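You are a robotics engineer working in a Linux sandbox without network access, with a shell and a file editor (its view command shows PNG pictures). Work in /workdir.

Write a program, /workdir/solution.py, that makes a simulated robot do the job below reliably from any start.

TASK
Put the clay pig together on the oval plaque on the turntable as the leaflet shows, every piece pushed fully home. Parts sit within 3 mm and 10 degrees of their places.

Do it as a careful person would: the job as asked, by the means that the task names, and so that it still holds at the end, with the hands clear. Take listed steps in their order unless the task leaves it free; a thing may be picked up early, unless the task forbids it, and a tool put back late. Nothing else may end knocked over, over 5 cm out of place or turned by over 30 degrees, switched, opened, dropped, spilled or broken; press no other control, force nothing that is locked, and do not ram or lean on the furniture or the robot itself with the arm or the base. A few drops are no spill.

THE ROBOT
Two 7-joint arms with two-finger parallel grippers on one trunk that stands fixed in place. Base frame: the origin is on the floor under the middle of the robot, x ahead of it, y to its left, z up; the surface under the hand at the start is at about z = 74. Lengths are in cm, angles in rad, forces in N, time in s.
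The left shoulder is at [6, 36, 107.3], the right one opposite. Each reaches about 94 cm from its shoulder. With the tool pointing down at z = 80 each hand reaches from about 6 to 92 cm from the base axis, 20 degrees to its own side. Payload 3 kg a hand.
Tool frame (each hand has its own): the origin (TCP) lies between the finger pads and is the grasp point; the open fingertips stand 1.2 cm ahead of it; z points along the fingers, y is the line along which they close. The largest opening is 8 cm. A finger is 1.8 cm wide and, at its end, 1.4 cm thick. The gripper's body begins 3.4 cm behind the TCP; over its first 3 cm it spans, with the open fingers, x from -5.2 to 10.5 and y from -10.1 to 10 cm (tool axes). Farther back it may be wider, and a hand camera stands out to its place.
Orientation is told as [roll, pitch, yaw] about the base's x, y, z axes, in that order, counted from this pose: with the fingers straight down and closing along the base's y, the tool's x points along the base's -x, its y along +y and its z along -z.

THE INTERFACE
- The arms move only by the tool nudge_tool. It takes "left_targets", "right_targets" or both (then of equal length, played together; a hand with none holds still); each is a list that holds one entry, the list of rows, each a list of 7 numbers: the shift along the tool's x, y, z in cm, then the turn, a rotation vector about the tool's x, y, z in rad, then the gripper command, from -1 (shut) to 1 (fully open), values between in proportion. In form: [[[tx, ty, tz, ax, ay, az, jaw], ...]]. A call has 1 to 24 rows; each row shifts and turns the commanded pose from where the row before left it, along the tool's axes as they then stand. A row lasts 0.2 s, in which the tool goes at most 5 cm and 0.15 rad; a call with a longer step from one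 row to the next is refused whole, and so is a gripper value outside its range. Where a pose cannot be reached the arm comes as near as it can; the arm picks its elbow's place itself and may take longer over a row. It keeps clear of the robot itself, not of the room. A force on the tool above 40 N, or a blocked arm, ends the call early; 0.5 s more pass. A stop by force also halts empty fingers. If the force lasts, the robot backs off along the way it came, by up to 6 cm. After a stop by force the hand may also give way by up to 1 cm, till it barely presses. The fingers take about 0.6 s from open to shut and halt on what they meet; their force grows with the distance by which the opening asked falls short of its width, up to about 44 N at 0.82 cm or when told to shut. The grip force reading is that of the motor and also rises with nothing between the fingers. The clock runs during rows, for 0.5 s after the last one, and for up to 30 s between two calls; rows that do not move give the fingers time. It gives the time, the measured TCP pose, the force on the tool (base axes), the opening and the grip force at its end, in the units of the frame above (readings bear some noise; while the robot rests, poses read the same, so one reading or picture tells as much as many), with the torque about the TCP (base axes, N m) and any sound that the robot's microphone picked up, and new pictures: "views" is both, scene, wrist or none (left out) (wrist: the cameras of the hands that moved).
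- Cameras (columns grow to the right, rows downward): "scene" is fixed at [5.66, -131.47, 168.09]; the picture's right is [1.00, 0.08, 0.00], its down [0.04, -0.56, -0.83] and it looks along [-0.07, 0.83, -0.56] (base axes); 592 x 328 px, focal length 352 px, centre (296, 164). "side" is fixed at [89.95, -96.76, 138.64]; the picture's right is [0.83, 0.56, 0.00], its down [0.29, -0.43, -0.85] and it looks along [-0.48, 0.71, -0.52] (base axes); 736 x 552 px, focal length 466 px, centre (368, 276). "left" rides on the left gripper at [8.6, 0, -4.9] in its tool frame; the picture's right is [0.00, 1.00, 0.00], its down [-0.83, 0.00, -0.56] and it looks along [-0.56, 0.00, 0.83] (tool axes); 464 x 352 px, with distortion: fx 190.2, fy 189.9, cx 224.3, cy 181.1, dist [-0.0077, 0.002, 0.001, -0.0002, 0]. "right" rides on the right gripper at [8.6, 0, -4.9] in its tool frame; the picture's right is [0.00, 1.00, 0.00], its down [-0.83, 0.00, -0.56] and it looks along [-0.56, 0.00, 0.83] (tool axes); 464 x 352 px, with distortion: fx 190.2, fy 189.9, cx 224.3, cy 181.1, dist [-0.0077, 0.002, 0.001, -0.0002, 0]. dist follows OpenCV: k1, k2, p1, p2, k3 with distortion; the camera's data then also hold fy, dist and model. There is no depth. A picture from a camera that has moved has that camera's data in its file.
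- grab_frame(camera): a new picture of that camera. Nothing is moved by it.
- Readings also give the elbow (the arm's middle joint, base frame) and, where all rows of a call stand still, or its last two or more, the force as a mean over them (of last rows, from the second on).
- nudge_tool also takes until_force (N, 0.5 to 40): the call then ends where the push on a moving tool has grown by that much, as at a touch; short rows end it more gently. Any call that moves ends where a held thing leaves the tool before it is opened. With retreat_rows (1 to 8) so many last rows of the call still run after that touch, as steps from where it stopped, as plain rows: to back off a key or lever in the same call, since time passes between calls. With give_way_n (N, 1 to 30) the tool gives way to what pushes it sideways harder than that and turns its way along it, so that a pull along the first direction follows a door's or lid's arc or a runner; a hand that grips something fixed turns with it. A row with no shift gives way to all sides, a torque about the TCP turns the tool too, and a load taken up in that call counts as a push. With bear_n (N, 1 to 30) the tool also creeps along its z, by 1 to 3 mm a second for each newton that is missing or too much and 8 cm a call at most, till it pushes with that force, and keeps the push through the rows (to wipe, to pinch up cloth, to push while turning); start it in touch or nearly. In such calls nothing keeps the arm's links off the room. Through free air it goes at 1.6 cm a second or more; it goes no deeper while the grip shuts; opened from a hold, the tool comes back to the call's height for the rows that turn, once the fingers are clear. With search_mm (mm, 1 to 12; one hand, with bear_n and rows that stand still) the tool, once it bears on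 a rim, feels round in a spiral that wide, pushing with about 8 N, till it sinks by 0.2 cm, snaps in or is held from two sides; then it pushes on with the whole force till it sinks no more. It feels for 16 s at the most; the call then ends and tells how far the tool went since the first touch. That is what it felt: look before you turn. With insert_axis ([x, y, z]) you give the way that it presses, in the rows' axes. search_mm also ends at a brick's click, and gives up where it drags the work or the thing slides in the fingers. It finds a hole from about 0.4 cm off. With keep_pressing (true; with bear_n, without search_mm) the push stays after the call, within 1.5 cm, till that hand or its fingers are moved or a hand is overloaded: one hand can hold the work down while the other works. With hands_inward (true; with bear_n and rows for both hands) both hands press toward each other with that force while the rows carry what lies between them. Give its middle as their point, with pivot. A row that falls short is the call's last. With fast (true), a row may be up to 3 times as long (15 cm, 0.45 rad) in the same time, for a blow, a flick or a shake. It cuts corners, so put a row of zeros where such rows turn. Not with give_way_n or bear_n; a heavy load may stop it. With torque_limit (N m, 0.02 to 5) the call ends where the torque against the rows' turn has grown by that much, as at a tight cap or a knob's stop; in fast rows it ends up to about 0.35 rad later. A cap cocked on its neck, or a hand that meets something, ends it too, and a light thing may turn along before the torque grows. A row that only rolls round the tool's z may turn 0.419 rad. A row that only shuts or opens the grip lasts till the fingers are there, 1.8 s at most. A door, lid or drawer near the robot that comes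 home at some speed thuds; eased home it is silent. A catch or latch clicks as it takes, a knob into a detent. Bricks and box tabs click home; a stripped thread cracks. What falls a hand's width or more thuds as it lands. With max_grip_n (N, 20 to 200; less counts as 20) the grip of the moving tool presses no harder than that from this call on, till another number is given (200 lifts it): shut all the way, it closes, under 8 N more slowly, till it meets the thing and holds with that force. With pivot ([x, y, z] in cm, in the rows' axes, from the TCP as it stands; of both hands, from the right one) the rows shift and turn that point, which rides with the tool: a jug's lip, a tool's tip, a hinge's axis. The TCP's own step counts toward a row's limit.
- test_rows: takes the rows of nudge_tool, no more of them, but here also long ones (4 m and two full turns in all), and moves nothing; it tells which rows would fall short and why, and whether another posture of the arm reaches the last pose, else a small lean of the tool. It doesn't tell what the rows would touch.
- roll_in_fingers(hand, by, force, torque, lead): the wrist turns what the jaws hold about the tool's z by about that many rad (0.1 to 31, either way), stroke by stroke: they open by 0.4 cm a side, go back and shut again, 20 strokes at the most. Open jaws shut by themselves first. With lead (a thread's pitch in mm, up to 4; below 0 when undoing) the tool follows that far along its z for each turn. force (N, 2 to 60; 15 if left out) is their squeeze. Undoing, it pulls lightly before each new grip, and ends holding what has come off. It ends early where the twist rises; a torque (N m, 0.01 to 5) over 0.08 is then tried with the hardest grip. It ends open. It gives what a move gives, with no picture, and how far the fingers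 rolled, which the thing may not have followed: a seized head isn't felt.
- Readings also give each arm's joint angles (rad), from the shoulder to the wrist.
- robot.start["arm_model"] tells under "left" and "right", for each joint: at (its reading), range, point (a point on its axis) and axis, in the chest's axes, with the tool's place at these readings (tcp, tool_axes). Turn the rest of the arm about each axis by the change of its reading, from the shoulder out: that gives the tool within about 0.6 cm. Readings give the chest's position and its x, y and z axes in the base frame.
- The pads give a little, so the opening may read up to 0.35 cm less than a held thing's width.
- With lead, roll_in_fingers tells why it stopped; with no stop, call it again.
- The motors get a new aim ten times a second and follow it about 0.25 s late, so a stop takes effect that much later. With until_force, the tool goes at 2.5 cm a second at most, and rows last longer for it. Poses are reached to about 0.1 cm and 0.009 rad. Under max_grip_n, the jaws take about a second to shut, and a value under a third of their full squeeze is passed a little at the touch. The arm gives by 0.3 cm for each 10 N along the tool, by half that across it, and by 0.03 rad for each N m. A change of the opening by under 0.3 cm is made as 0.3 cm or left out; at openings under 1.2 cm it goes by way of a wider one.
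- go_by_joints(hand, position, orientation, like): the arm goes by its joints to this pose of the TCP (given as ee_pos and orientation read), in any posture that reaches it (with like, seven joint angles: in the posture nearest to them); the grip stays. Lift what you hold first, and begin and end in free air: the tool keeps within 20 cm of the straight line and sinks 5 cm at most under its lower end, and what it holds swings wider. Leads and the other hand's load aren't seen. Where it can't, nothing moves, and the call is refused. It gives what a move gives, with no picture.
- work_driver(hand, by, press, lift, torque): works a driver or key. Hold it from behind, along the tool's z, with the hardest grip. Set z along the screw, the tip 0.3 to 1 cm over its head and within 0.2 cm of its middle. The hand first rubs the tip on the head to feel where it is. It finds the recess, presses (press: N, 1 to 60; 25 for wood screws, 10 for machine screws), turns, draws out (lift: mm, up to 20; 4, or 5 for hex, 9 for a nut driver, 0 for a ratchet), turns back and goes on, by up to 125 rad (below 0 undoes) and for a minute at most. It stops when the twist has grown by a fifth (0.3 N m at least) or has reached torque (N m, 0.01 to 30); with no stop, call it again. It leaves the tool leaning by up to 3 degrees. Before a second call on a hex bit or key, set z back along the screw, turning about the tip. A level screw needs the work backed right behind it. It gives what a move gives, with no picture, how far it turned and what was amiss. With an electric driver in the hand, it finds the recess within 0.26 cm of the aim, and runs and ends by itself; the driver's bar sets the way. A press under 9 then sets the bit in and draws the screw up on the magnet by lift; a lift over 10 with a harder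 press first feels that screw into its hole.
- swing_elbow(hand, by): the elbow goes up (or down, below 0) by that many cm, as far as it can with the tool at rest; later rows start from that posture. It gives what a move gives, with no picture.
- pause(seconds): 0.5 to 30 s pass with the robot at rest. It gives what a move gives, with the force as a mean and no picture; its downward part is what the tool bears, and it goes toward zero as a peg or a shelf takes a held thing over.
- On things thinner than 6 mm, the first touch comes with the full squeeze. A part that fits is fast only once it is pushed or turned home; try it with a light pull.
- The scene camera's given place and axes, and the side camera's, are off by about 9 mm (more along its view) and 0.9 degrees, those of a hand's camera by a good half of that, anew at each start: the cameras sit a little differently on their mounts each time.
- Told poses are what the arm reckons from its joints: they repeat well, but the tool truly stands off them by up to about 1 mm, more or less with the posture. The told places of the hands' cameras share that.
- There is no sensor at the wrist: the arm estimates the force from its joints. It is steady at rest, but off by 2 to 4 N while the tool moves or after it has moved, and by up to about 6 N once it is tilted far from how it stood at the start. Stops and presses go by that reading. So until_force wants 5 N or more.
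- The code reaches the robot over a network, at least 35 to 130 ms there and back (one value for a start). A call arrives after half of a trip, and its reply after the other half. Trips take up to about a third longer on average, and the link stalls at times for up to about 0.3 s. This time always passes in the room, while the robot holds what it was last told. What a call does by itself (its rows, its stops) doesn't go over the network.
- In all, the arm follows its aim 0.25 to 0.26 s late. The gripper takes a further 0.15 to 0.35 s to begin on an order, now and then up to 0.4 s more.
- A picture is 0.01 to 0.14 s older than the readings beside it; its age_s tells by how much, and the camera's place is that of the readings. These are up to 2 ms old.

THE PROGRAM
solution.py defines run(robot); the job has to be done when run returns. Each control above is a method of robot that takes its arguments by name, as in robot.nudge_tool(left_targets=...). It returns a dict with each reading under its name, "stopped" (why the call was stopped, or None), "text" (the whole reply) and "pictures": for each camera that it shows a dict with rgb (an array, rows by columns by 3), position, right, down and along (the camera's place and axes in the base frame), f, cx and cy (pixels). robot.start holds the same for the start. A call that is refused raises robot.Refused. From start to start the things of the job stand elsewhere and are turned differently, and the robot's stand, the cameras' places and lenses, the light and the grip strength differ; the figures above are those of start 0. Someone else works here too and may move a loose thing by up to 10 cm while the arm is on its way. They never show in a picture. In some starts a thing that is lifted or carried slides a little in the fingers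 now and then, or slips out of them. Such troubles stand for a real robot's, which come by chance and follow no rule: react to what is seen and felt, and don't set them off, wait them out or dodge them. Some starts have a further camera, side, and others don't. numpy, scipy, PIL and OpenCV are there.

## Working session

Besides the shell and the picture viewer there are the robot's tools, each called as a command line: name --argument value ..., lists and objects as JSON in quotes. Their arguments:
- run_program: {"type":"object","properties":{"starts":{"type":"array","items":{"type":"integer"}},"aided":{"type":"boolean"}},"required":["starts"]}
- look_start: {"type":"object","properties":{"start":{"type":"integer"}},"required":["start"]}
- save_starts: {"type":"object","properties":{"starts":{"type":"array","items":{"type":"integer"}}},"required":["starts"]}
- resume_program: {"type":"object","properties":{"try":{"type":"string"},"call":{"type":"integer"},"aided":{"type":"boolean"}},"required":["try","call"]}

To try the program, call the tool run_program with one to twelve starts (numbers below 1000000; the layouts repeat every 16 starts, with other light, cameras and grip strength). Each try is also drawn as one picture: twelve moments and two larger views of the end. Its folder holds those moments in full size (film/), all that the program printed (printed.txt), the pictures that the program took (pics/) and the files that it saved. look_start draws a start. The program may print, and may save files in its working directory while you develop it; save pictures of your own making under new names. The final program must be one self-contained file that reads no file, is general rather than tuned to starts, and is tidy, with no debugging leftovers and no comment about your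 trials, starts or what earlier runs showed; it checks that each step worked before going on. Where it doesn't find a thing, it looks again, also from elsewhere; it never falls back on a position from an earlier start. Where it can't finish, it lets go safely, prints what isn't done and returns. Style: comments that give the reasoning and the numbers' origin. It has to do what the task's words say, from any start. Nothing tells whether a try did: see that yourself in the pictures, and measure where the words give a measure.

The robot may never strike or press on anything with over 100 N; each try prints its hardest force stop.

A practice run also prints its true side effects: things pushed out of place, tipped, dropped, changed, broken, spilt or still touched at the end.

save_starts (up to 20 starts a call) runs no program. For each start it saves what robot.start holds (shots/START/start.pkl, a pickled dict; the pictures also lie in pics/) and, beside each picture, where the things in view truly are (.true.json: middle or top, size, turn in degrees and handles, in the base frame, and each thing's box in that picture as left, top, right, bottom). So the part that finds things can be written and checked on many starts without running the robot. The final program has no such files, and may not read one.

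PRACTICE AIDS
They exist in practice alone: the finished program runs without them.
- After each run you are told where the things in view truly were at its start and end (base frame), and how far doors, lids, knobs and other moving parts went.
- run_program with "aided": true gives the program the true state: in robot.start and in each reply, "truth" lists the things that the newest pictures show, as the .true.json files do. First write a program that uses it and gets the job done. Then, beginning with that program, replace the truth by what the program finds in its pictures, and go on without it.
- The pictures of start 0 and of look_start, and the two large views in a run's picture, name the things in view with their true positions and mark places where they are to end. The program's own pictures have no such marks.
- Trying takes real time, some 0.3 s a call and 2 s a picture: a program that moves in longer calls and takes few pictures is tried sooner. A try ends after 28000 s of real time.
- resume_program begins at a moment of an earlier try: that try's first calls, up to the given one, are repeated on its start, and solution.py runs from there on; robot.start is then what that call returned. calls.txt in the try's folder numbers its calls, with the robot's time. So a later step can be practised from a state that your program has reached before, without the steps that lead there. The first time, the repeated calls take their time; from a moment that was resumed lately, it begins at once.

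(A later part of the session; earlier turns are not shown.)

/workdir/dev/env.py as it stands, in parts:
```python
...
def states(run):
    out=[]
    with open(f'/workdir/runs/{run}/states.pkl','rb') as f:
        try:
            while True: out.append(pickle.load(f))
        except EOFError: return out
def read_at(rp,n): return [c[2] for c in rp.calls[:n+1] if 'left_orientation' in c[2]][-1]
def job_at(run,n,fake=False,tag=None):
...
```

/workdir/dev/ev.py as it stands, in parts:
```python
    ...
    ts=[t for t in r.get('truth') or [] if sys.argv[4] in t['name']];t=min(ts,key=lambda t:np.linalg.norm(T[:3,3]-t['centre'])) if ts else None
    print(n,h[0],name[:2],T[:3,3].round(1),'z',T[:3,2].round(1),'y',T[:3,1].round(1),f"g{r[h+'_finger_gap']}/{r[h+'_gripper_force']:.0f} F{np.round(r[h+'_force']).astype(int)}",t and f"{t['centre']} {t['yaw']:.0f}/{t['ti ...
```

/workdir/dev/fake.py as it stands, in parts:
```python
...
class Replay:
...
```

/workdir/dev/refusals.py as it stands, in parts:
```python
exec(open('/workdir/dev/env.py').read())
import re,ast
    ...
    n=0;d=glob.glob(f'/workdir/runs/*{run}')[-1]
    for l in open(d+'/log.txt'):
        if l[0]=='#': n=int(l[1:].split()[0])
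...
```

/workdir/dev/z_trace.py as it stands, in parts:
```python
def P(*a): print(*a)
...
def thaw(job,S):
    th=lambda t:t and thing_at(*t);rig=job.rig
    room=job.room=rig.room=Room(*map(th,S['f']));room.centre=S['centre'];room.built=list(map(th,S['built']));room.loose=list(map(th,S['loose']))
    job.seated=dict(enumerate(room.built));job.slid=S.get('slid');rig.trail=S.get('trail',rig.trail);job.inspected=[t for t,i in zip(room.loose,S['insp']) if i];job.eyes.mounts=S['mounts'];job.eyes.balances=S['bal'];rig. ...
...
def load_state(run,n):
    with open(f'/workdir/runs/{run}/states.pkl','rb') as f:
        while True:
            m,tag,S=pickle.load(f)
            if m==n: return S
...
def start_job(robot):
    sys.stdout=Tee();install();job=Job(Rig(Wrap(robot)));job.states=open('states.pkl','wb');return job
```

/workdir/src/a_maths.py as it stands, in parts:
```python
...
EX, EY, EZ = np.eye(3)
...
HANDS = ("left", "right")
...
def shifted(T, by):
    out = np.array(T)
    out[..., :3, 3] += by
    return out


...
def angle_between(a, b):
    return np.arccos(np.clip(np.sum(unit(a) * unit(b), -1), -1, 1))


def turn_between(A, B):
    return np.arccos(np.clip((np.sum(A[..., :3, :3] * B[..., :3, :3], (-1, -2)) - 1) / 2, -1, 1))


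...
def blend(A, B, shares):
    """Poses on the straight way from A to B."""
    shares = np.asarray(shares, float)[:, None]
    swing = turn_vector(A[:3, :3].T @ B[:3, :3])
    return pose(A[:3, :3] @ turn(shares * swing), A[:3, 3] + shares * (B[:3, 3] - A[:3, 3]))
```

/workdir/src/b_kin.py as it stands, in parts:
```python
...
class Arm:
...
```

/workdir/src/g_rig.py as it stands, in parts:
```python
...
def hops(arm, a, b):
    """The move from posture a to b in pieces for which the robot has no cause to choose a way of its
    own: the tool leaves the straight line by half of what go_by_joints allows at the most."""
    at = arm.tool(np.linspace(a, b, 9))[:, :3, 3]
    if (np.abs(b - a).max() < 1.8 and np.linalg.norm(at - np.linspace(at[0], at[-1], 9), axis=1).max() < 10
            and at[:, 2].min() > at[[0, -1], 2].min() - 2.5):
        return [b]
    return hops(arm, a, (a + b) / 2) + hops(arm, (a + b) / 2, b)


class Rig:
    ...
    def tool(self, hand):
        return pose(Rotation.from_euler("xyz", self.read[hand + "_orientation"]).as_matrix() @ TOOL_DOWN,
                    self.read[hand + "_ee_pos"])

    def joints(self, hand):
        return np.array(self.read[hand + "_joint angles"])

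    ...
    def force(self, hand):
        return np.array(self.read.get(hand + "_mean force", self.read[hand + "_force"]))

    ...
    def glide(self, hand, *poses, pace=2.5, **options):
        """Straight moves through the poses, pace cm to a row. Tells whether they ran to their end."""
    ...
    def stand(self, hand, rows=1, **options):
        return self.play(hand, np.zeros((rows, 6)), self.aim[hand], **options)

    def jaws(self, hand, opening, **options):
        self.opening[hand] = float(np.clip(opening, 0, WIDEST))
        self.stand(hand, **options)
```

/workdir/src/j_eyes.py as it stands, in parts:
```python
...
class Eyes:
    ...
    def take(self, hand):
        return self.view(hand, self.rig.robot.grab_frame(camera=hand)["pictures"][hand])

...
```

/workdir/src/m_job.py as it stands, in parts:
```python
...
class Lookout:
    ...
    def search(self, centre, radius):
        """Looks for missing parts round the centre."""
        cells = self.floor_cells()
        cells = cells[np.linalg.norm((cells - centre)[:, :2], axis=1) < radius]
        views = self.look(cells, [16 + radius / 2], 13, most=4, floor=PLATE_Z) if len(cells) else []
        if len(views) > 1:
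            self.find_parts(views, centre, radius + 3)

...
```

```bash
cd /workdir && export OPENBLAS_NUM_THREADS=1 && cat > /tmp/a.py <<'E'
exec(open('/workdir/dev/env.py').read())
import ast
F=[];
def feat(arm,a,b):
    q=np.linspace(a,b,21);T=arm.tool(q);at=T[:,:3,3]
    dev=np.linalg.norm(at-np.linspace(at[0],at[-1],21),axis=1).max();sink=at[[0,-1],2].min()-at[:,2].min()
    line=blend(T[0],T[-1],np.linspace(0,1,21));rdev=turn_between(T,line).max()
    return [np.abs(b-a).max(),dev,sink,turn_between(T[0],T[-1]),rdev,angle_between(T[:,:3,2],T[0,:3,2]).max(),angle_between(T[-1,:3,2],T[0,:3,2]),q[:,5].min(),q[:,3].max(),q[:,6].min()]
for d in sorted(glob.glob('/workdir/runs/01[78]_start*')):
    run=d.split('/')[-1];rp=Replay(run);arms={h:Arm(h,rp.calls[0][2]) for h in HANDS};last=rp.calls[0][2]
    for n,(name,k,r) in enumerate(rp.calls):
        if name=='go_by_joints':
            h=k['hand'];a=np.array(last[h+'_joint angles']);b=np.array(k['like']);F.append(feat(arms[h],a,b)+[r['t']-last['t'],np.abs(np.array(r[h+'_joint angles'])-b).max(),last[h+'_gripper_force']>10])
        if 'left_orientation' in r: last=r
    n=0
    for l in open(d+'/log.txt'):
        if l[0]=='#': n=int(l[1:].split()[0])
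        if l.startswith('Refused'):
            k=ast.literal_eval(l[l.index('{'):l.index('}')+1]);h=k['hand'];r=read_at(rp,n);print(run,n,np.array(feat(arms[h],np.array(r[h+'_joint angles']),np.array(k['like']))),r[h+'_gripper_force'])
F=np.array(F);print('dq dev sink turn rdev zmax zend minq6 maxq4 minq7 dt miss load');print(len(F))
for sel in (F[:,-1]==0,F[:,-1]==1):
    print(sel.sum());print(np.percentile(F[sel],[0,1,50,90,99,100],axis=0))
E
python3 /tmp/a.py
```

```text
017_start1 228 [ 1.1   1.82  0.    0.98  0.1   0.54  0.54  2.28  2.88 -3.07] 0.1
017_start1 228 [ 0.29  0.41  0.    0.    0.01  0.01  0.    2.28  2.88 -1.97] 0.1
017_start7 68 [0.51 1.96 0.   0.78 0.02 0.77 0.77 0.8  2.81 1.55] 0.1
017_start7 92 [0.5  3.45 0.   0.95 0.03 0.95 0.95 1.22 1.48 1.66] 0.0
017_start7 92 [0.5  3.45 0.   0.95 0.03 0.95 0.95 1.22 1.48 1.66] 0.0
017_start7 92 [0.5  3.45 0.   0.95 0.03 0.95 0.95 1.22 1.48 1.66] 0.0
017_start7 92 [0.5  3.45 0.   0.95 0.03 0.95 0.95 1.22 1.48 1.66] 0.0
017_start7 92 [0.5  3.45 0.   0.95 0.03 0.95 0.95 1.22 1.48 1.66] 0.0
017_start7 92 [0.5  3.45 0.   0.95 0.03 0.95 0.95 1.22 1.48 1.66] 0.0
017_start7 92 [0.5  3.45 0.   0.95 0.03 0.95 0.95 1.22 1.48 1.66] 0.0
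017_start7 92 [0.5  3.45 0.   0.95 0.03 0.95 0.95 1.22 1.48 1.66] 0.0
017_start7 92 [0.5  3.45 0.   0.95 0.03 0.95 0.95 1.22 1.48 1.66] 0.0
017_start7 92 [0.5  3.45 0.   0.95 0.03 0.95 0.95 1.22 1.48 1.66] 0.0
017_start7 92 [0.5  3.45 0.   0.95 0.03 0.95 0.95 1.22 1.48 1.66] 0.0
017_start7 92 [0.5  3.45 0.   0.95 0.03 0.95 0.95 1.22 1.48 1.66] 0.0
017_start9 322 [0.49 2.14 0.02 0.8  0.02 0.78 0.78 0.69 2.79 1.6 ] 0.1
018_start3 236 [ 1.47  1.55  0.    2.3   0.18  0.82  0.82  0.7   1.35 -1.23] 30.9
018_start3 236 [1.03 2.41 0.   2.3  0.09 0.82 0.82 0.64 1.35 0.24] 30.9
018_start3 236 [1.05 4.   0.05 2.31 0.1  0.83 0.83 0.54 1.35 0.24] 30.9
018_start7 166 [ 1.38  4.81  0.    1.97  0.08  0.58  0.58  0.07  2.49 -3.46] 40.2
018_start7 166 [ 1.3   5.68  0.    1.7   0.1   0.6   0.6   0.07  2.49 -3.46] 40.2
018_start7 169 [ 1.26  4.1   0.    1.53  0.16  0.23  0.23 -0.05  2.55 -3.13] 39.8
018_start7 170 [ 1.22  4.98  0.    1.66  0.19  0.23  0.07 -0.41  2.47 -3.08] 40.0
018_start7 170 [ 1.28  6.04  0.    2.    0.17  0.51  0.48 -0.41  2.47 -3.08] 40.0
018_start7 170 [ 1.28  6.04  0.    1.49  0.2   0.51  0.48 -0.41  2.47 -3.08] 40.0
018_start7 171 [ 1.28  7.07  0.    2.18  0.22  0.45  0.38 -0.2   2.45 -3.25] 40.3
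018_start7 171 [ 1.19  1.53  0.    2.02  0.07  0.2   0.2  -0.2   2.46 -3.25] 40.3
018_start7 172 [ 1.15  1.19  0.    1.97  0.07  0.3   0.3  -0.45  2.36 -2.99] 39.9
018_start7 172 [ 1.72  4.44  0.11  3.14  0.12  0.47  0.47 -0.45  2.53 -2.99] 39.9
018_start7 451 [ 1.41  8.63  0.74  3.14  3.1   1.67  1.67  0.73  1.5  -1.43] 40.4
018_start7 451 [ 1.66  9.66  0.19  3.14  0.29  1.68  1.68  0.73  1.5  -1.43] 40.4
dq dev sink turn rdev zmax zend minq6 maxq4 minq7 dt miss load
3624
3094
[[ 0.01  0.    0.    0.    0.    0.    0.   -0.47  0.81 -3.51  0.8   0.    0.  ]
 [ 0.09  0.03  0.    0.    0.    0.    0.   -0.22  1.09 -3.44  1.    0.    0.  ]
 [ 0.99  0.93  0.    0.61  0.02  0.14  0.14  0.84  2.26 -1.17  2.3   0.02  0.  ]
 [ 1.46  5.13  0.    1.57  0.12  0.58  0.58  1.17  2.72  0.58  3.5   0.05  0.  ]
 [ 1.75  9.1   1.03  2.05  0.24  1.05  1.05  1.49  2.89  1.62 13.3   0.14  0.  ]
 [ 1.79 21.27  5.7   3.14  0.4   1.63  1.63  1.81  2.93  1.92 33.3   0.47  0.  ]]
530
[[ 0.1   0.01  0.    0.    0.    0.    0.   -0.45  0.83 -3.5   0.9   0.    1.  ]
 [ 0.15  0.04  0.    0.    0.    0.    0.   -0.08  1.13 -3.46  1.    0.    1.  ]
 [ 0.87  0.67  0.    0.58  0.01  0.02  0.01  0.84  1.94 -1.24  2.2   0.02  1.  ]
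 [ 1.37  3.56  0.    1.58  0.09  0.63  0.63  1.2   2.57  0.82  3.    0.04  1.  ]
 [ 1.68  6.49  1.16  2.3   0.27  1.2   1.2   1.76  2.76  1.56  3.8   0.15  1.  ]
 [ 1.76  7.84  2.34  2.97  0.4   1.37  1.37  1.97  2.89  1.86  4.6   0.29  1.  ]]
```

```bash
cd /workdir && export OPENBLAS_NUM_THREADS=1 && ./lg 018_start0 180 300 -v | grep -vE "^#" | cut -c1-200 | head -70
```

```text
refit trotter 0.63 54 v1 0.0s
refit trotter 0.72 53 v1 0.0s
load [0.04 -0.03 1.52] [-0.01 0.01 -1] [err trotter [-0.6 -0.1 0] 1d x2]
-- search [array([71.57, 23.99, 76.01]), 4]
-- parts 1s missing [] hea[72 34]t0 ear[76 -37]t90 ear[76 -40]t90 arm[76 -32]t90 sno[51 -23]t180 arm[48 -27]t0 tai[80 -3]t90 col[74 15]t0 hat[53 -30]t0 tro[69 30]t120
== step 3 trotter call 189 t 286
-- push_turntable [array([3.5 , -3.49, 0])]
-- find_pig ['left']
refit plaque 0.55 955 v3 10.7s
refit plaque 0.55 955 v3 2.9s
== step 3 trotter call 201 t 306
-- inspect ['trotter']
refit trotter 0.31 149 v2 0.1s
refit trotter 0.22 247 v3 0.2s
refit trotter 0.15 288 v3 0.2s
tokens False
tokens True
refit trotter 0.19 331 v4 0.2s
Step 4: the trotter is not where it was seen
== step 3 trotter call 209 t 331
-- search [array([68.41, 30.01, 76.71]), 11]
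-- parts 3s missing [] hea[72 34]t0 ear[76 -37]t90 ear[76 -40]t90 arm[76 -32]t90 sno[51 -23]t180 arm[48 -27]t0 tai[80 -3]t90 col[74 15]t0 hat[53 -30]t0 tro[69 32]t0
== step 3 trotter call 215 t 338
-- inspect ['trotter']
refit trotter 0.16 125 v2 0.1s
refit trotter 0.15 192 v3 0.2s
refit trotter 0.07 209 v3 0.1s
tokens True
refit trotter 0.15 192 v3 0.2s
Step 4: the trotter is not where it was seen
== step 3 trotter call 225 t 356
-- search [array([68.7 , 31.89, 76]), 11]
-- parts 2s missing [] hea[72 34]t0 ear[76 -37]t90 ear[76 -40]t90 arm[76 -32]t90 sno[51 -23]t180 arm[48 -27]t0 tai[80 -3]t90 col[74 15]t0 hat[53 -30]t0 tro[69 32]t106
== step 3 trotter call 231 t 365
-- inspect ['trotter']
refit trotter 0.08 108 v2 0.1s
refit trotter 0.10 194 v3 0.2s
refit trotter 0.11 227 v3 0.2s
tokens False
tokens True
refit trotter 0.09 290 v4 0.2s
Step 4: the trotter is not where it was seen
== step 3 trotter call 239 t 376
-- search [array([68.21, 30.18, 76]), 11]
-- parts 2s missing [] hea[72 34]t0 ear[76 -37]t90 ear[76 -40]t90 arm[76 -32]t90 sno[51 -23]t180 arm[48 -27]t0 tai[80 -3]t90 col[74 15]t0 hat[53 -30]t0 tro[68 30]t115
== step 3 trotter call 245 t 382
-- inspect ['trotter']
refit trotter 0.08 167 v2 0.1s
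refit trotter 0.16 245 v3 0.2s
refit trotter 0.20 209 v3 0.1s
tokens False
tokens True
refit trotter 0.18 260 v4 0.2s
Step 4: the trotter is not where it was seen
== step 3 trotter call 253 t 394
-- search [array([66.46, 30.3 , 76.3]), 11]
-- parts 2s missing [] hea[72 34]t0 ear[76 -37]t90 ear[76 -40]t90 arm[76 -32]t90 sno[51 -23]t180 arm[48 -27]t0 tai[80 -3]t90 col[74 15]t0 hat[53 -30]t0 tro[69 32]t100
== step 3 trotter call 259 t 400
-- parts 12s missing [] hea[67 31]t0 tro[72 24]t0 ear[77 -39]t90 arm[76 -32]t90 arm[48 -27]t0 sno[51 -23]t180 tai[80 -3]t90 ear[76 -36]t90 hat[53 -30]t0 col[74 15]t0
== step 3 trotter call 298 t 456
-- inspect ['trotter']
```

View /workdir/runs/018_start3/film.png

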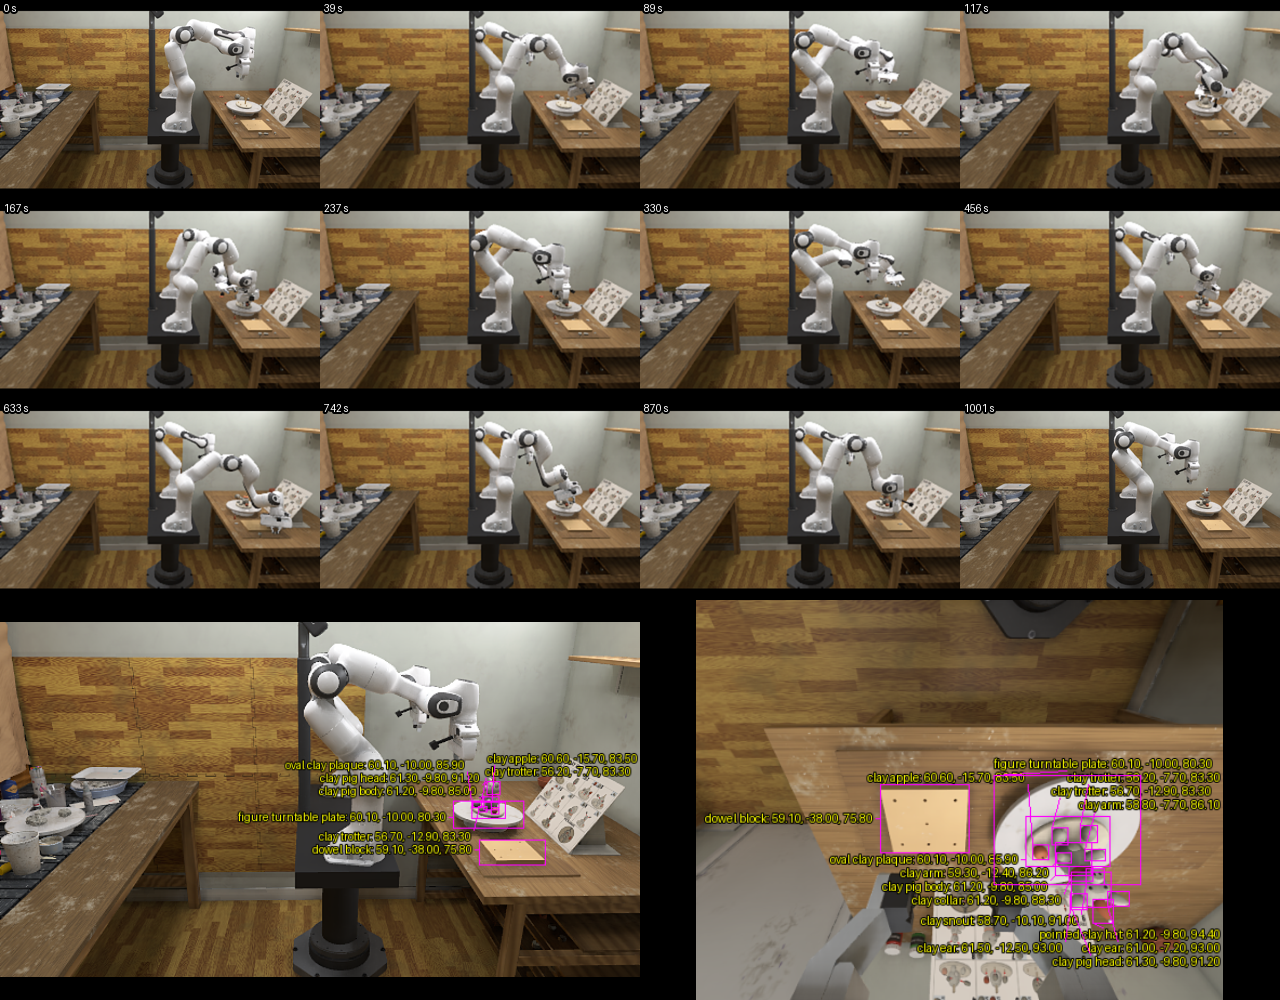

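```bash
cd /workdir && ls runs/018_start3 runs/018_start3/film start0 start0/pics shots/0 shots/0/pics; cat runs/018_start3/printed.txt | head; tail -5 runs/018_start3/calls.txt | cut -c1-300
```

```text
runs/018_start3:
calls.txt
film
film.png
log.txt
pics
printed.txt
solution.py
states.pkl
tape.pkl

runs/018_start3/film:
00_0s.png
01_39s.png
02_89s.png
03_117s.png
04_167s.png
05_237s.png
06_330s.png
07_456s.png
08_633s.png
09_742s.png
10_870s.png
11_1001s.png

shots/0:
pics
start.pkl

shots/0/pics:
000_left.json
000_left.png
000_left.true.json
000_right.json
000_right.png
000_right.true.json
000_scene.json
000_scene.png
000_scene.true.json
000_side.json
000_side.png
000_side.true.json

start0:
pics

start0/pics:
000_left.json
000_left.png
000_right.json
000_right.png
000_scene.json
000_scene.png
000_side.json
000_side.png
727 988.8 s go_by_joints
728 991.2 s go_by_joints
729 991.3 s grab_frame
730 998.2 s go_by_joints
731 1001.3 s go_by_joints
```

```bash
cd /workdir && ls runs | tr '\n' ' '; grep -n "bear_n" runs/01[0-2]_*/log.txt | cut -c1-250 | head -30
```

```text
000_off0_ 000_off10_ 000_off11_ 000_off12_ 000_off13_ 000_off14_ 000_off15_ 000_off1_ 000_off2_ 000_off3_ 000_off4_ 000_off5_ 000_off6_ 000_off7_ 000_off8_ 000_off9_ 002_start1 003_start0 004_start11 005_start0 006_start0 007_start0 008_start2 009_start2 010_start0 011_start0 012_start0 013_start0 013_start2 013_start4 013_start7 014_start17 014_start18 014_start19 014_start20 014_start23 014_start25 014_start27 014_start29 015_start32 015_start34 015_start35 015_start36 015_start39 015_start43 016_start1 016_start2 016_start3 016_start5 016_start6 016_start8 017_start1 017_start2 017_start3 017_start6 017_start7 017_start9 018_start0 018_start1 018_start2 018_start3 018_start4 018_start7 runs/010_start0/log.txt:37:#25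   52.2 l nudge 10r [0. 0. 0.] j0.0 {'bear_n': 15, 'insert_axis': [-0.71, 0.0, 0.71], 'search_mm': 3} -> [66.44, -0.12, 85.37] F[0.54, 2.81, 6.72] M[-0.16, 0.3, 0.29] g5.43/43.8 the left tool went since the first touch: 
runs/010_start0/log.txt:75:#52  100.2 l nudge 10r [0. 0. 0.] j0.0 {'bear_n': 15, 'insert_axis': [0.0, 0.0, 1.0], 'search_mm': 3} -> [64.99, -6.26, 84.2] F[-0.66, 1.25, 7.02] M[-0.14, 0.12, 0.08] g2.49/44.0 the left tool went since the first touch: [0
runs/010_start0/log.txt:112:#78  141.7 l nudge 10r [0. 0. 0.] j0.0 {'bear_n': 15, 'insert_axis': [0.0, 0.0, 1.0], 'search_mm': 3} -> [61.18, -3.05, 84.0] F[-1.0, 0.91, 7.29] M[-0.44, -0.04, 0.09] g2.25/43.9 the left tool went since the first touch: [
```

```bash
cd /workdir && export OPENBLAS_NUM_THREADS=1 && python3 - <<'E'
exec(open('/workdir/dev/env.py').read())
print([(n,t) for n,t,S in states('018_start1') if t=='let_go'])
E
cat > dev/e12.py <<'E'
def run(robot):
    job=start_job(robot);thaw(job,load_state('018_start1',679));rig=job.rig;h='right'
    def show(tag):
        job.eyes.take('left');job.eyes.take(h)
        P(tag,[(t['name'][-5:],t['centre'],t['tilt']) for t in rig.robot.truth if t['name'][-4:] in(' hat','head','body')])
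    show('home')
    a=rig.aim[h]
    for f in (10,20,30):
        rig.stand(h,12,bear_n=f,insert_axis=(rig.tool(h)[:3,:3].T@-EZ).tolist());show(f'pressed {f}')
    rig.glide(h,shifted(a,0.5*EZ),pace=0.1);rig.stand(h,3);show('pulled')
    rig.glide(h,a,pace=0.1);show('back')
    rig.jaws(h,3.5);show('open')
E
grep -n "let_go\|CHECK" runs/018_start1/log.txt | tail -1; ./lg 018_start1 672 684 -v | cut -c1-170
```

```text
[(92, 'let_go'), (126, 'let_go'), (170, 'let_go'), (275, 'let_go'), (326, 'let_go'), (368, 'let_go'), (406, 'let_go'), (456, 'let_go'), (497, 'let_go'), (541, 'let_go'), (585, 'let_go'), (642, 'let_go'), (680, 'let_go')]
954:   CHECK TRUE [ 0.   0.  -0.3] 0d
#672 916.5 r nudge 1r [-0.05 -0.04 0.01] j0.0 {'until_force': 8} -> [55.75, -10.04, 96.85] F[-0.7, 0.9, 0.1] M[-0.15, -0.09, 0.14] g1.68/24.9
refit hat 0.75 107 v2 0.1s
load [0.03 -0.01 1.65] [0 -0 -1] [err hat [0.3 -0.2 0.5] 0d]
OFF [0.3 -0.1 16.1] [0 -0 -0] 0.9s n2 x38 [err head [0.1 0.1 0.1] 0d x1] TRUE [0 0 15.7] 0d
#675 918.7 r nudge 3r [0 0.01 1.09] j0.0 {'until_force': 8} -> [55.73, -10.05, 95.65] F[0.1, 0.5, 1.8] M[-0.07, -0.08, 0.09] g1.68/25.8
refit hat 0.76 87 v2 0.1s
load [0.02 -0.01 1.64] [0 -0 -1] [err hat [0.1 -0.4 -0.4] 0d]
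OFF [0.3 -0.1 4.2] [-0 -0 0] 1.1s n2 x34 [err head [-0.2 0 0.1] 0d x1] TRUE [0 0 4.7] 0d
#678 920.7 r nudge 1r [0 0 0.48] j0.0 {'until_force': 8} -> [55.7, -10.05, 95.25] F[0.3, 0.1, 1.4] M[0.03, 0.02, -0.01] g1.68/24.8
refit hat 0.77 82 v2 0.1s
load [0.02 -0.01 1.65] [0 -0 -1] [err hat [-0.2 -0.4 0.5] 0d]
OFF [0.1 -0.3 0.1] [-0 -0 0] 1.1s n2 x32 [err head [-0.3 0 0.1] 0d x0] TRUE [0 0 -0.3] 0d
#681 923.1 r nudge 1r [0 0 0] j3.3 -> [55.72, -10.05, 95.27] F[0.37, 0.06, 1.52] M[0.02, 0.03, 0.0] g3.28/0.0
#682 924.3 r nudge 3r [-0.01 -0 -3.22] j3.3 -> [55.72, -10.06, 98.43] F[0.5, 0.2, -1.3] M[-0.03, -0.13, 0.03] g3.28/0.0
```

```bash
cd /workdir && sed -i "s/018_start1',679/018_start1',680/" dev/e12.py && ./build_x e12
```

```text
(no output)
```

resume_program --try "018_start1" --call 680 --aided true

```text
start 1: the program ran to its end; ended at 939 s after 22 calls; force stops 0; side effects: none; picture: runs/019_start1/film.png
truly, at the start (base frame, cm): clay arm middle [38.2, -18.0, 76.0], turned 19.0 degrees; clay arm middle [37.9, -29.8, 76.0], turned -118.0 degrees; curly clay tail middle [66.0, -35.6, 75.6], turned 40.0 degrees; clay pig body middle [62.1, 13.0, 77.6], turned -90.0 degrees; clay collar middle [41.4, 19.0, 75.4], turned 174.0 degrees; clay snout middle [43.8, -26.4, 76.2], turned 65.0 degrees; pointed clay hat middle [66.3, -27.9, 76.9], turned 149.0 degrees; clay ear middle [55.5, -51.2, 75.5], turned 56.0 degrees; clay ear middle [67.2, -32.0, 75.5], turned -85.0 degrees; clay pig head middle [62.1, 24.0, 77.2], turned -90.0 degrees; clay trotter middle [50.6, 18.6, 75.9], turned -37.0 degrees; clay trotter middle [36.0, 9.1, 75.1], turned -150.0 degrees; clay apple middle [56.1, 28.5, 76.1], turned 143.0 degrees; oval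 clay plaque middle [55.1, -10.0, 85.9], turned -90.0 degrees; figure turntable plate middle [55.1, -10.0, 80.3], turned to 0.0 degrees (shut 0.0, open 360.0); figure turntable middle [55.1, -10.0, 77.1], turned -90.0 degrees
truly, at the end (base frame, cm): clay arm middle [53.2, -7.8, 86.1], turned 14.0 degrees; clay arm middle [53.8, -12.5, 86.2], turned -55.0 degrees; curly clay tail middle [58.7, -9.5, 84.4], turned 108.0 degrees; clay pig body middle [55.6, -9.9, 85.0], turned -83.0 degrees; clay collar middle [55.7, -9.9, 88.3], turned 162.0 degrees; clay snout middle [53.1, -10.2, 91.0], turned 101.0 degrees; pointed clay hat middle [55.7, -10.0, 94.4], turned 123.0 degrees; clay ear middle [56.0, -12.6, 93.0], turned 96.0 degrees; clay ear middle [55.4, -7.3, 93.0], turned 96.0 degrees; clay pig head middle [55.7, -9.9, 91.2], turned -84.0 degrees; clay trotter middle [51.2, -13.0, 83.3], turned -85.0 degrees; clay trotter middle [50.6, -7.9, 83.3], turned -85.0 degrees; clay apple middle [55.1, -15.7, 83.5], turned 20.0 degrees; oval clay plaque middle [54.5, -10.0, 85.9], turned -84.0 degrees; figure turntable plate middle [55.1, -10.0, 80.3], turned to 5.3 degrees (shut 0.0, open 360.0); figure turntable middle [55.1, -10.0, 77.1], turned -90.0 degrees
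truly, parts that move: figure turntable plate turns from 0 (shut) to 360 (open) degrees: 0 at the start, -4.7 to 5.3 on the way, 5.3 at the end
```

```bash
cd /workdir; cut -c1-330 runs/019_start1/log.txt
```

```text
home [(' body', [55.6, -10.0, 85.0], 0), ('y hat', [55.7, -10.0, 94.4], 0), (' head', [55.7, -10.0, 91.2], 0)]
#4  924.1 r nudge 12r [0. 0. 0.] j0.0 {'bear_n': 10, 'insert_axis': [0.0, 0.0, 1.0]} -> [55.72, -10.01, 95.21] F[-0.83, -0.92, 9.21] M[-0.05, -0.09, 0.06] g1.68/24.7 
pressed 10 [(' body', [55.6, -10.0, 85.0], 0), ('y hat', [55.7, -10.0, 94.4], 0), (' head', [55.7, -10.0, 91.2], 0)]
#7  927.2 r nudge 12r [0. 0. 0.] j0.0 {'bear_n': 20, 'insert_axis': [0.0, -0.0, 1.0]} -> [55.81, -9.99, 94.82] F[-3.21, -0.71, 17.7] M[-0.02, 0.0, 0.07] g1.7/24.9 
pressed 20 [(' body', [55.6, -10.0, 85.0], 0), ('y hat', [55.8, -9.9, 94.4], 0), (' head', [55.8, -9.9, 91.2], 0)]
#10  930.3 r nudge 12r [0. 0. 0.] j0.0 {'bear_n': 30, 'insert_axis': [0.0, -0.01, 1.0]} -> [55.86, -9.94, 94.8] F[-4.56, -2.37, 29.24] M[-0.06, 0.55, 0.18] g1.7/25.3 
pressed 30 [(' body', [55.7, -9.9, 85.0], 0), ('y hat', [55.8, -9.9, 94.4], 0), (' head', [55.8, -9.9, 91.2], 0)]
#13  933.1 r nudge 10r [-0.04 -0.21 -0.94] j0.0  -> [55.68, -10.04, 94.8] F[2.6, 2.7, 10.6] M[0.08, -0.12, 0.13] g1.7/25.4 
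#14  934.3 r nudge 3r [0. 0. 0.] j0.0  -> [55.68, -10.04, 94.79] F[2.44, 2.59, 10.7] M[0.09, -0.13, 0.14] g1.7/25.3 
pulled [(' body', [55.6, -9.9, 85.0], 0), ('y hat', [55.7, -10.0, 94.4], 0), (' head', [55.7, -9.9, 91.2], 0)]
#17  936.2 r nudge 6r [0.  0.  0.5] j0.0  -> [55.7, -10.02, 94.79] F[-0.5, 0.1, 19.1] M[0.03, -0.01, 0.18] g1.7/24.7 
back [(' body', [55.6, -9.9, 85.0], 0), ('y hat', [55.7, -10.0, 94.4], 0), (' head', [55.7, -9.9, 91.2], 0)]
#20  938.5 r nudge 1r [0. 0. 0.] j3.5  -> [55.69, -10.03, 94.79] F[0.75, 0.13, -0.47] M[0.04, 0.05, 0.11] g3.5/0.0 
open [(' body', [55.6, -9.9, 85.0], 0), ('y hat', [55.7, -10.0, 94.4], 0), (' head', [55.7, -9.9, 91.2], 0)]
```

```bash
cd /workdir && cat > dev/e12.py <<'E'
def run(robot):
    job=start_job(robot);thaw(job,load_state('018_start1',680));rig=job.rig;h='right'
    def show(tag):
        job.eyes.take('left');job.eyes.take(h)
        P(tag,[(t['name'][-5:],t['centre'],t['tilt']) for t in rig.robot.truth if t['name'][-4:] in(' hat','head','body')])
    show('home')
    a=rig.aim[h]
    rig.glide(h,shifted(a,-0.6*EZ),pace=0.1);rig.stand(h,3);show('pushed')
    rig.glide(h,shifted(a,0.6*EZ),pace=0.1);rig.stand(h,3);show('pulled')
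    rig.glide(h,a,pace=0.1);show('back')
    rig.jaws(h,3.5);rig.glide(h,shifted(a,2.9*EZ));rig.jaws(h,0);show('over')
    for dz in (2.3,2.0,1.7,1.4,1.1):
        rig.glide(h,shifted(a,dz*EZ),pace=0.1);rig.stand(h,3)
        if rig.force(h)[2]>28: break
    show('pressed')
    rig.glide(h,shifted(a,2.9*EZ));rig.jaws(h,3.5);rig.glide(h,a);rig.jaws(h,0);show('regrip')
    rig.glide(h,shifted(a,0.6*EZ),pace=0.1);rig.stand(h,3);show('pulled')
    rig.glide(h,a,pace=0.1);rig.jaws(h,3.5)
E
./build_x e12
```

```text
(no output)
```

resume_program --try "018_start1" --call 680 --aided true

```text
start 1: the program ran to its end; ended at 957 s after 43 calls; force stops 0; side effects: none; picture: runs/020_start1/film.png
truly, at the start (base frame, cm): clay arm middle [38.2, -18.0, 76.0], turned 19.0 degrees; clay arm middle [37.9, -29.8, 76.0], turned -118.0 degrees; curly clay tail middle [66.0, -35.6, 75.6], turned 40.0 degrees; clay pig body middle [62.1, 13.0, 77.6], turned -90.0 degrees; clay collar middle [41.4, 19.0, 75.4], turned 174.0 degrees; clay snout middle [43.8, -26.4, 76.2], turned 65.0 degrees; pointed clay hat middle [66.3, -27.9, 76.9], turned 149.0 degrees; clay ear middle [55.5, -51.2, 75.5], turned 56.0 degrees; clay ear middle [67.2, -32.0, 75.5], turned -85.0 degrees; clay pig head middle [62.1, 24.0, 77.2], turned -90.0 degrees; clay trotter middle [50.6, 18.6, 75.9], turned -37.0 degrees; clay trotter middle [36.0, 9.1, 75.1], turned -150.0 degrees; clay apple middle [56.1, 28.5, 76.1], turned 143.0 degrees; oval clay plaque middle [55.1, -10.0, 85.9], turned -90.0 degrees; figure turntable plate middle [55.1, -10.0, 80.3], turned to 0.0 degrees (shut 0.0, open 360.0); figure turntable middle [55.1, -10.0, 77.1], turned -90.0 degrees
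truly, at the end (base frame, cm): clay arm middle [53.3, -7.7, 86.1], turned 11.0 degrees; clay arm middle [53.6, -12.4, 86.2], turned -59.0 degrees; curly clay tail middle [58.7, -9.8, 84.4], turned 105.0 degrees; clay pig body middle [55.6, -10.0, 85.0], turned -87.0 degrees; clay collar middle [55.7, -9.9, 88.3], turned 158.0 degrees; clay snout middle [53.1, -10.0, 91.0], turned 97.0 degrees; pointed clay hat middle [55.7, -10.0, 94.4], turned 119.0 degrees; clay ear middle [55.8, -12.6, 93.0], turned 92.0 degrees; clay ear middle [55.6, -7.3, 93.0], turned 93.0 degrees; clay pig head middle [55.8, -10.0, 91.2], turned -88.0 degrees; clay trotter middle [51.0, -12.8, 83.3], turned -89.0 degrees; clay trotter middle [50.8, -7.6, 83.3], turned -88.0 degrees; clay apple middle [54.8, -15.7, 83.5], turned 16.0 degrees; oval clay plaque middle [54.5, -10.0, 85.9], turned -87.0 degrees; figure turntable plate middle [55.1, -10.0, 80.3], turned to 1.7 degrees (shut 0.0, open 360.0); figure turntable middle [55.1, -10.0, 77.1], turned -90.0 degrees
truly, parts that move: figure turntable plate turns from 0 (shut) to 360 (open) degrees: 0 at the start, 0 to 1.7 on the way, 1.7 at the end
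```

```bash
cd /workdir; cut -c1-230 runs/020_start1/log.txt
```

```text
home [(' body', [55.6, -10.0, 85.0], 0), ('y hat', [55.7, -10.0, 94.4], 0), (' head', [55.7, -10.0, 91.2], 0)]
#4  922.9 r nudge 6r [0.  0.  0.6] j0.0  -> [55.72, -10.02, 95.2] F[-0.6, -1.1, 11.2] M[-0.06, 0.02, 0.03] g1.68/24.7 
#5  924.0 r nudge 3r [0. 0. 0.] j0.0  -> [55.72, -10.01, 95.2] F[-0.5, -1.01, 11.16] M[-0.05, 0.01, 0.03] g1.68/24.9 
pushed [(' body', [55.6, -10.0, 85.0], 0), ('y hat', [55.7, -10.0, 94.4], 0), (' head', [55.7, -10.0, 91.2], 0)]
#8  927.2 r nudge 12r [-0.  -0.  -1.2] j0.0  -> [55.73, -10.02, 95.86] F[-0.2, 0.2, -1.8] M[-0.01, -0.02, 0.05] g1.68/24.9 
#9  928.4 r nudge 3r [0. 0. 0.] j0.0  -> [55.73, -10.02, 95.84] F[-0.16, 0.16, -1.82] M[-0.02, -0.02, 0.05] g1.68/25.2 
pulled [(' body', [55.6, -10.0, 85.0], 0), ('y hat', [55.7, -10.0, 95.0], 0), (' head', [55.8, -10.0, 91.2], 0)]
#12  930.3 r nudge 6r [0.  0.  0.6] j0.0  -> [55.72, -10.03, 95.25] F[0.1, 0.2, 2.2] M[-0.02, 0.04, 0.11] g1.68/24.9 
back [(' body', [55.6, -10.0, 85.0], 0), ('y hat', [55.7, -10.0, 94.4], 0), (' head', [55.8, -10.0, 91.2], 0)]
#15  931.6 r nudge 1r [0. 0. 0.] j3.5  -> [55.72, -10.04, 95.25] F[0.13, 0.2, 2.27] M[-0.02, 0.03, 0.11] g3.47/0.1 
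#16  932.6 r nudge 2r [-0.01 -0.01 -2.9 ] j3.5  -> [55.71, -10.01, 98.13] F[-1.1, 1.2, -0.6] M[-0.11, -0.16, 0.18] g3.47/0.1 
#17  933.8 r nudge 1r [0. 0. 0.] j0.0  -> [55.7, -10.01, 98.12] F[-1.27, 1.19, -0.31] M[-0.12, -0.17, 0.17] g0.0/19.4 
over [(' body', [55.6, -10.0, 85.0], 0), ('y hat', [55.7, -10.0, 94.4], 0), (' head', [55.8, -10.0, 91.2], 0)]
#20  935.9 r nudge 7r [0.  0.  0.6] j0.0  -> [55.72, -10.02, 97.67] F[-0.9, 0.8, 3.5] M[-0.12, -0.07, 0.12] g0.0/19.3 
#21  937.1 r nudge 3r [0. 0. 0.] j0.0  -> [55.72, -10.02, 97.67] F[-0.82, 0.79, 3.53] M[-0.12, -0.07, 0.12] g0.0/19.2 
#22  938.3 r nudge 3r [0.  0.  0.3] j0.0  -> [55.75, -10.02, 97.66] F[-2.7, -0.4, 9.4] M[-0.03, -0.12, 0.04] g0.0/19.4 
#23  939.4 r nudge 3r [0. 0. 0.] j0.0  -> [55.75, -10.01, 97.66] F[-2.29, -0.25, 8.95] M[-0.03, -0.12, 0.04] g0.0/19.8 
#24  940.6 r nudge 3r [0.  0.  0.3] j0.0  -> [55.76, -10.02, 97.65] F[-2.3, 0.1, 13.2] M[0.01, -0.08, 0.04] g0.0/19.6 
#25  941.8 r nudge 3r [0. 0. 0.] j0.0  -> [55.76, -10.02, 97.65] F[-2.23, 0.02, 13.23] M[0.01, -0.09, 0.03] g0.0/20.2 
#26  943.0 r nudge 3r [0.  0.  0.3] j0.0  -> [55.83, -9.99, 97.65] F[-3.3, -1.1, 18.7] M[-0.05, -0.05, 0.05] g0.0/19.2 
#27  944.1 r nudge 3r [0. 0. 0.] j0.0  -> [55.84, -9.98, 97.65] F[-3.13, -1.06, 18.66] M[-0.04, -0.07, 0.05] g0.0/19.5 
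#28  945.5 r nudge 4r [0.  0.  0.3] j0.0  -> [55.85, -9.96, 97.64] F[-2.7, -1.1, 23.8] M[-0.12, -0.09, 0.04] g0.0/19.9 
#29  946.7 r nudge 3r [0. 0. 0.] j0.0  -> [55.86, -9.96, 97.64] F[-2.6, -1.06, 23.72] M[-0.12, -0.08, 0.04] g0.0/19.6 
pressed [(' body', [55.6, -10.0, 85.0], 0), ('y hat', [55.8, -9.9, 94.4], 1), (' head', [55.8, -9.9, 91.2], 1)]
#32  947.6 r nudge 1r [-0.01 -0.01 -1.8 ] j0.0  -> [55.69, -10.04, 98.15] F[0.1, 0.5, -0.5] M[-0.08, -0.05, 0.07] g0.0/19.8 
#33  949.0 r nudge 1r [0. 0. 0.] j3.5  -> [55.68, -10.06, 98.1] F[-0.07, -0.02, 0.29] M[0.0, -0.07, 0.09] g3.5/0.1 
#34  950.0 r nudge 2r [0.01 0.01 2.9 ] j3.5  -> [55.7, -10.05, 95.28] F[-0.7, 0.4, 2.3] M[-0.13, -0.19, 0.12] g3.5/0.1 
#35  951.2 r nudge 1r [0. 0. 0.] j0.0  -> [55.72, -10.05, 95.27] F[-0.7, 0.84, 1.81] M[-0.17, -0.25, 0.12] g1.66/25.5 
regrip [(' body', [55.6, -10.0, 85.0], 0), ('y hat', [55.7, -10.0, 94.4], 1), (' head', [55.8, -10.0, 91.2], 0)]
#38  953.1 r nudge 6r [-0.  -0.  -0.6] j0.0  -> [55.73, -10.05, 95.88] F[-0.3, 0.3, -2.1] M[-0.11, -0.09, 0.05] g1.66/24.8 
#39  954.3 r nudge 3r [0. 0. 0.] j0.0  -> [55.72, -10.05, 95.86] F[-0.31, 0.32, -1.98] M[-0.11, -0.1, 0.05] g1.66/25.3 
pulled [(' body', [55.6, -10.0, 85.0], 0), ('y hat', [55.7, -10.0, 95.0], 1), (' head', [55.8, -10.0, 91.2], 0)]
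#42  956.2 r nudge 6r [0.  0.  0.6] j0.0  -> [55.7, -10.03, 95.28] F[0.7, -0.5, 0.9] M[0.05, 0.01, 0.05] g1.66/25.5 
#43  957.4 r nudge 1r [0. 0. 0.] j3.5  -> [55.7, -10.03, 95.27] F[0.61, -0.59, 0.89] M[0.04, 0.02, 0.05] g3.47/0.0 
```

```bash
cd /workdir && export OPENBLAS_NUM_THREADS=1 && cat > dev/sag.py <<'E'
import re,sys,glob,collections
D=collections.defaultdict(list)
for pat in sys.argv[1:]:
  for d in sorted(glob.glob(f'/workdir/runs/{pat}')):
    kind=None;last=None
    for l in open(d+'/log.txt'):
        if l.startswith('=='): kind=l.split()[3]
        s=re.sub(r'\s+',' ',l).replace('[ ','[').replace(' ]',']')
        if 'OFF' in s and 'TRUE' in s: last=(re.search(r'OFF (\[.*?\] \[.*?\])',s)[1],s[s.index('TRUE')+5:].strip())
        if 'CHECK' in s and kind in('arm','ear','snout','tail'): D[kind].append(f"{d[-10:]} {last[0]:34} {last[1]:24} -> {s[s.index('CHECK')+11:]}")
for k in D: print(k);print('\n'.join(D[k]))
E
python3 dev/sag.py '018_*' '017_*'
```

```text
arm
018_start0 [0.1 -0.3 0.3] [-0. 0. -0.]        [-0.5 0.5 -0.2] 0d       -> [0.4 -1.7 0.2] 8d 
018_start0 [0.7 0.6 -0.1] [-1. 3. -0.]        [1.4 -0.3 0.5] -0d       -> [-0.7 -2. 1.1] 8d 
018_start1 [0. 0.3 1.3] [-2. -0. 0.]          [0.4 -0.8 0.7] 2d        -> [0.3 -1.1 1.3] 6d 
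018_start1 [-0.2 -0.1 1.] [2. 0. -0.]         [-0.1 -0.9 0.7] 2d       -> [-0.4 -1.7 0.2] 6d 
018_start2 [0.2 -0.2 -0.] [-0. -0. 0.]        [0.6 -0.3 0.] 0d         -> [1.2 -1.7 0.9] 6d 
018_start2 [0. 0. 0.2] [-0. 0. -0.]           [-0.6 -0.3 0.] 0d        -> [-0.1 -0.9 0.7] 6d 
018_start3 [-0.3 -0. -0.1] [-0. 1. -0.]       [-0.2 0.6 -0.1] 0d       -> [0.9 -0.2 0.1] 6d 
018_start3 [-0.8 0.2 -0.3] [-0. 2. 0.]        [-0.3 -0.4 0.] -0d       -> [-0.9 -1.8 0.9] 6d 
018_start4 [-0.8 0.4 -0.3] [0. -2. -0.]       [-0.8 0.1 0.5] -0d       -> [0.9 -0.5 0.7] 6d 
018_start4 [0.4 0.4 0.] [0. 3. -0.]           [0.8 -0.1 0.7] -2d       -> [-1. -1.6 0.6] 8d 
018_start7 [-1. -0.4 0.2] [0. -3. -0.]        [0.1 -0.9 0.8] -0d       -> [1.4 -0.4 1.] 6d 
018_start7 [0. 0.3 0.] [-0. 2. -0.]           [0.4 0.2 0.5] -0d        -> [-1.2 -1.4 0.2] 6d 
017_start2 [0.1 -0.4 -0.1] [-0. 0. -0.]       [0.4 -0.4 0.1] 0d        ->  81.] [-0.1 -1.7 -0.3] [2. -1. -0.] TRUE [1.5 -1.3 0.4] 6d 
017_start2 [-0.4 0.9 -0.9] [0. -1. -0.]       [-1.1 -0.1 0.] 0d        ->  57.] [-0.2 -0.5 -0.4] [-0. -4. 0.] TRUE [-1.7 -1.5 0.9] 6d 
017_start3 [-0.2 0.2 0.4] [-0. -3. -0.]       [0.1 0.4 0.6] -0d        ->  83.] [0.4 -2.1 0.] [2. -1. -0.] TRUE [0.9 -1.9 1.] 8d 
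017_start3 [-0.6 0.5 -0.3] [0. 0. -0.]        [0.6 0.2 0.4] -2d        ->  39.] [-0.8 0.3 -0.7] [-1. 0. 0.] TRUE [-0.9 -1.8 0.9] 8d 
017_start6 [-0.8 0.2 0.1] [-1. -1. 0.]        [-0.8 -0.2 0.9] -0d      ->  68.] [-0.6 -1.5 1.] [1. 0. -0.] TRUE [0.6 -1.9 0.8] 8d 
017_start6 [0.2 1.9 -0.5] [-1. 1. 0.]         [-0.5 0.8 0.1] -2d       -> 62.] [-0.5 -0.7 2.2] [1. -0. -0.] TRUE [-1.6 -0.1 0.4] 6d 
017_start9 [0.8 0.4 0.3] [-1. -0. 0.]         [0.1 -0.5 0.] 0d         ->  38.] [1.6 -2.2 -0.5] [-1. -1. -0.] TRUE [0.1 -0.5 0.] 6d 
017_start9 [0.2 0.3 -0.3] [0. 0. -0.]         [-0.1 -0.5 0.] -0d       ->  7.] [-0.9 -0.2 -0.4] [-0. -1. 0.] TRUE [-0.1 -0.5 0.] 6d 
tail
018_start0 [0.4 0.5 -0.4] [0. 1. -0.]         [0.4 -0.3 -0.3] 0d       -> [0.3 1.1 0.1] 6d 
018_start1 [0.7 -0.9 -0.2] [1. 2. 0.]         [-0. -1.2 0.] 0d         -> [-0.1 1. 0.] 6d 
018_start2 [-0.8 0.2 0.] [-0. -0. 0.]         [0.5 -0.3 -0.5] -1d      -> [0. 1. 0.] 5d 
018_start3 [-0.5 -0.2 0.4] [-0. -1. -0.]      [-0.4 -0.3 -0.4] 0d      -> [-0.4 1. 0.1] 6d 
018_start4 [-0.7 1.1 -0.5] [-1. -1. -0.]      [0.1 0. 0.3] -1d         -> [0.1 0.9 -0.2] 6d 
018_start7 [-0.5 -1. 0.] [1. -1. 0.]          [-0.4 -0.3 -0.3] 0d      -> [0.1 0.6 -0.8] 6d 
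017_start2 [1.9 0.6 0.3] [1. 3. 0.]           [-0.2 -1.8 0.4] -2d      ->  77.] [0.8 1.3 1.] [0. 2. 0.] TRUE [-0.2 -1.8 0.4] -3d 
017_start6 [-0.1 1.4 -0.1] [0. -0. -0.]       [0.2 -1.9 -0.] -4d       ->  64.] [-0.4 1.8 -0.] [-1. 2. 0.] TRUE [0.2 -1.9 -0.] -3d 
017_start9 [-2.1 0.3 -0.4] [0. -2. -0.]       [-42.7 -7.6 -24.1] -8d   ->  45.] [-0.8 -2.1 -0.1] [1. -0. -0.] TRUE [-47.2 5.1 -23.9] 18d 
snout
018_start1 [-0.6 -0.5 0.8] [0. -1. -0.]       [0.1 -0.5 0.8] 0d        -> [0.1 -1.5 0.4] 8d 
018_start2 [0.5 -0.2 0.3] [0. 1. -0.]         [-0.1 -0.5 0.8] 0d       -> [-0.1 -1.8 1.4] 9d 
018_start3 [-0.1 -0.2 0.9] [0. -1. 0.]        [0.1 -0.5 0.8] 1d        -> [0.1 -1.8 1.4] 9d 
018_start4 [0. -0. 0.6] [-0. 2. -1.]          [-0.7 -0.5 0.7] 1d       -> [-0.3 -1.4 0.4] 9d 
018_start7 [-0.1 0. 0.5] [-0. -1. 0.]         [-0.3 -0.5 0.8] 0d       -> [0.6 -1.8 1.5] 10d 
017_start2 [-0.1 0.5 0.3] [0. 1. 1.]          [0.3 -0.5 0.8] -1d       ->  47.] [-0.2 -1.8 0.1] [2. 1. -1.] TRUE [0.3 -1.5 0.5] 9d 
017_start6 [0.2 0.2 0.6] [0. 2. -1.]          [-0.6 -1.3 -0.1] 1d      ->  61.] [0. 1.2 1.1] [-3. 1. 0.] TRUE [-0.4 -1.6 0.9] 9d 
ear
018_start1 [-0.3 -0.3 -0.3] [-0. 0. -0.]      [-0. -0.3 -0.1] 0d       -> [2.8 -0.4 0.1] 8d 
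018_start1 [0.1 -0.6 -0.3] [1. 0. -1.]        [0. -0.1 -0.1] 1d        -> [-2.8 -0.1 0.1] 8d 
018_start2 [-1.1 0.4 0.7] [-3. 0. -2.]        [1.3 -0.9 -0.] 0d        -> [2.8 -0.9 0.1] 8d 
018_start2 [-0.2 -0.2 -0.2] [1. 0. -1.]       [-0.7 -0.6 -0.7] 0d      -> [-2.8 -0.5 0.1] 7d 
018_start3 [-0.4 0.1 0.6] [-3. 0. -3.]        [1.3 -1.3 -0.] 1d        -> [2.8 -0.4 0.2] 7d 
018_start3 [-0.4 0.1 0.1] [1. -1. -1.]        [-0.1 -0.8 0.] -1d       -> [-2.2 -0.7 -0.5] 8d 
018_start4 [0.6 -0.4 0.3] [2. 0. -2.]         [1.2 -0.7 -0.2] 1d       -> [2.6 0. -0.1] 8d 
018_start4 [0.2 -0.3 -0.3] [0. 0. 0.]         [-1. 0.1 -0.4] 1d        -> [-2.4 -0.1 -0.3] 8d 
018_start7 [-0.3 -0.3 -0.2] [-0. -0. -0.]     [-0. -0.2 -0.] -1d       -> [2.8 -0.4 0.2] 8d 
018_start7 [0.4 0.9 1.] [-2. -0. 2.]          [-1.4 -1. 0.] 2d         -> [-2.8 0. 0.1] 8d 
017_start6 [-0.9 0. 0.6] [-2. 0. -2.]         [0.2 -1.9 0.2] -1d       -> .] [0.3 0.2 0.7] [-1. 0. -0.] TRUE [3. -0.7 0.3] 7d 
017_start6 [0.7 -0.5 0.6] [-0. 0. 1.]         [-1.5 -0.6 0.1] 1d       ->  7.] [-0.2 -1.4 0.4] [1. 0. -1.] TRUE [-2.9 -0.8 0.2] 8d 
```

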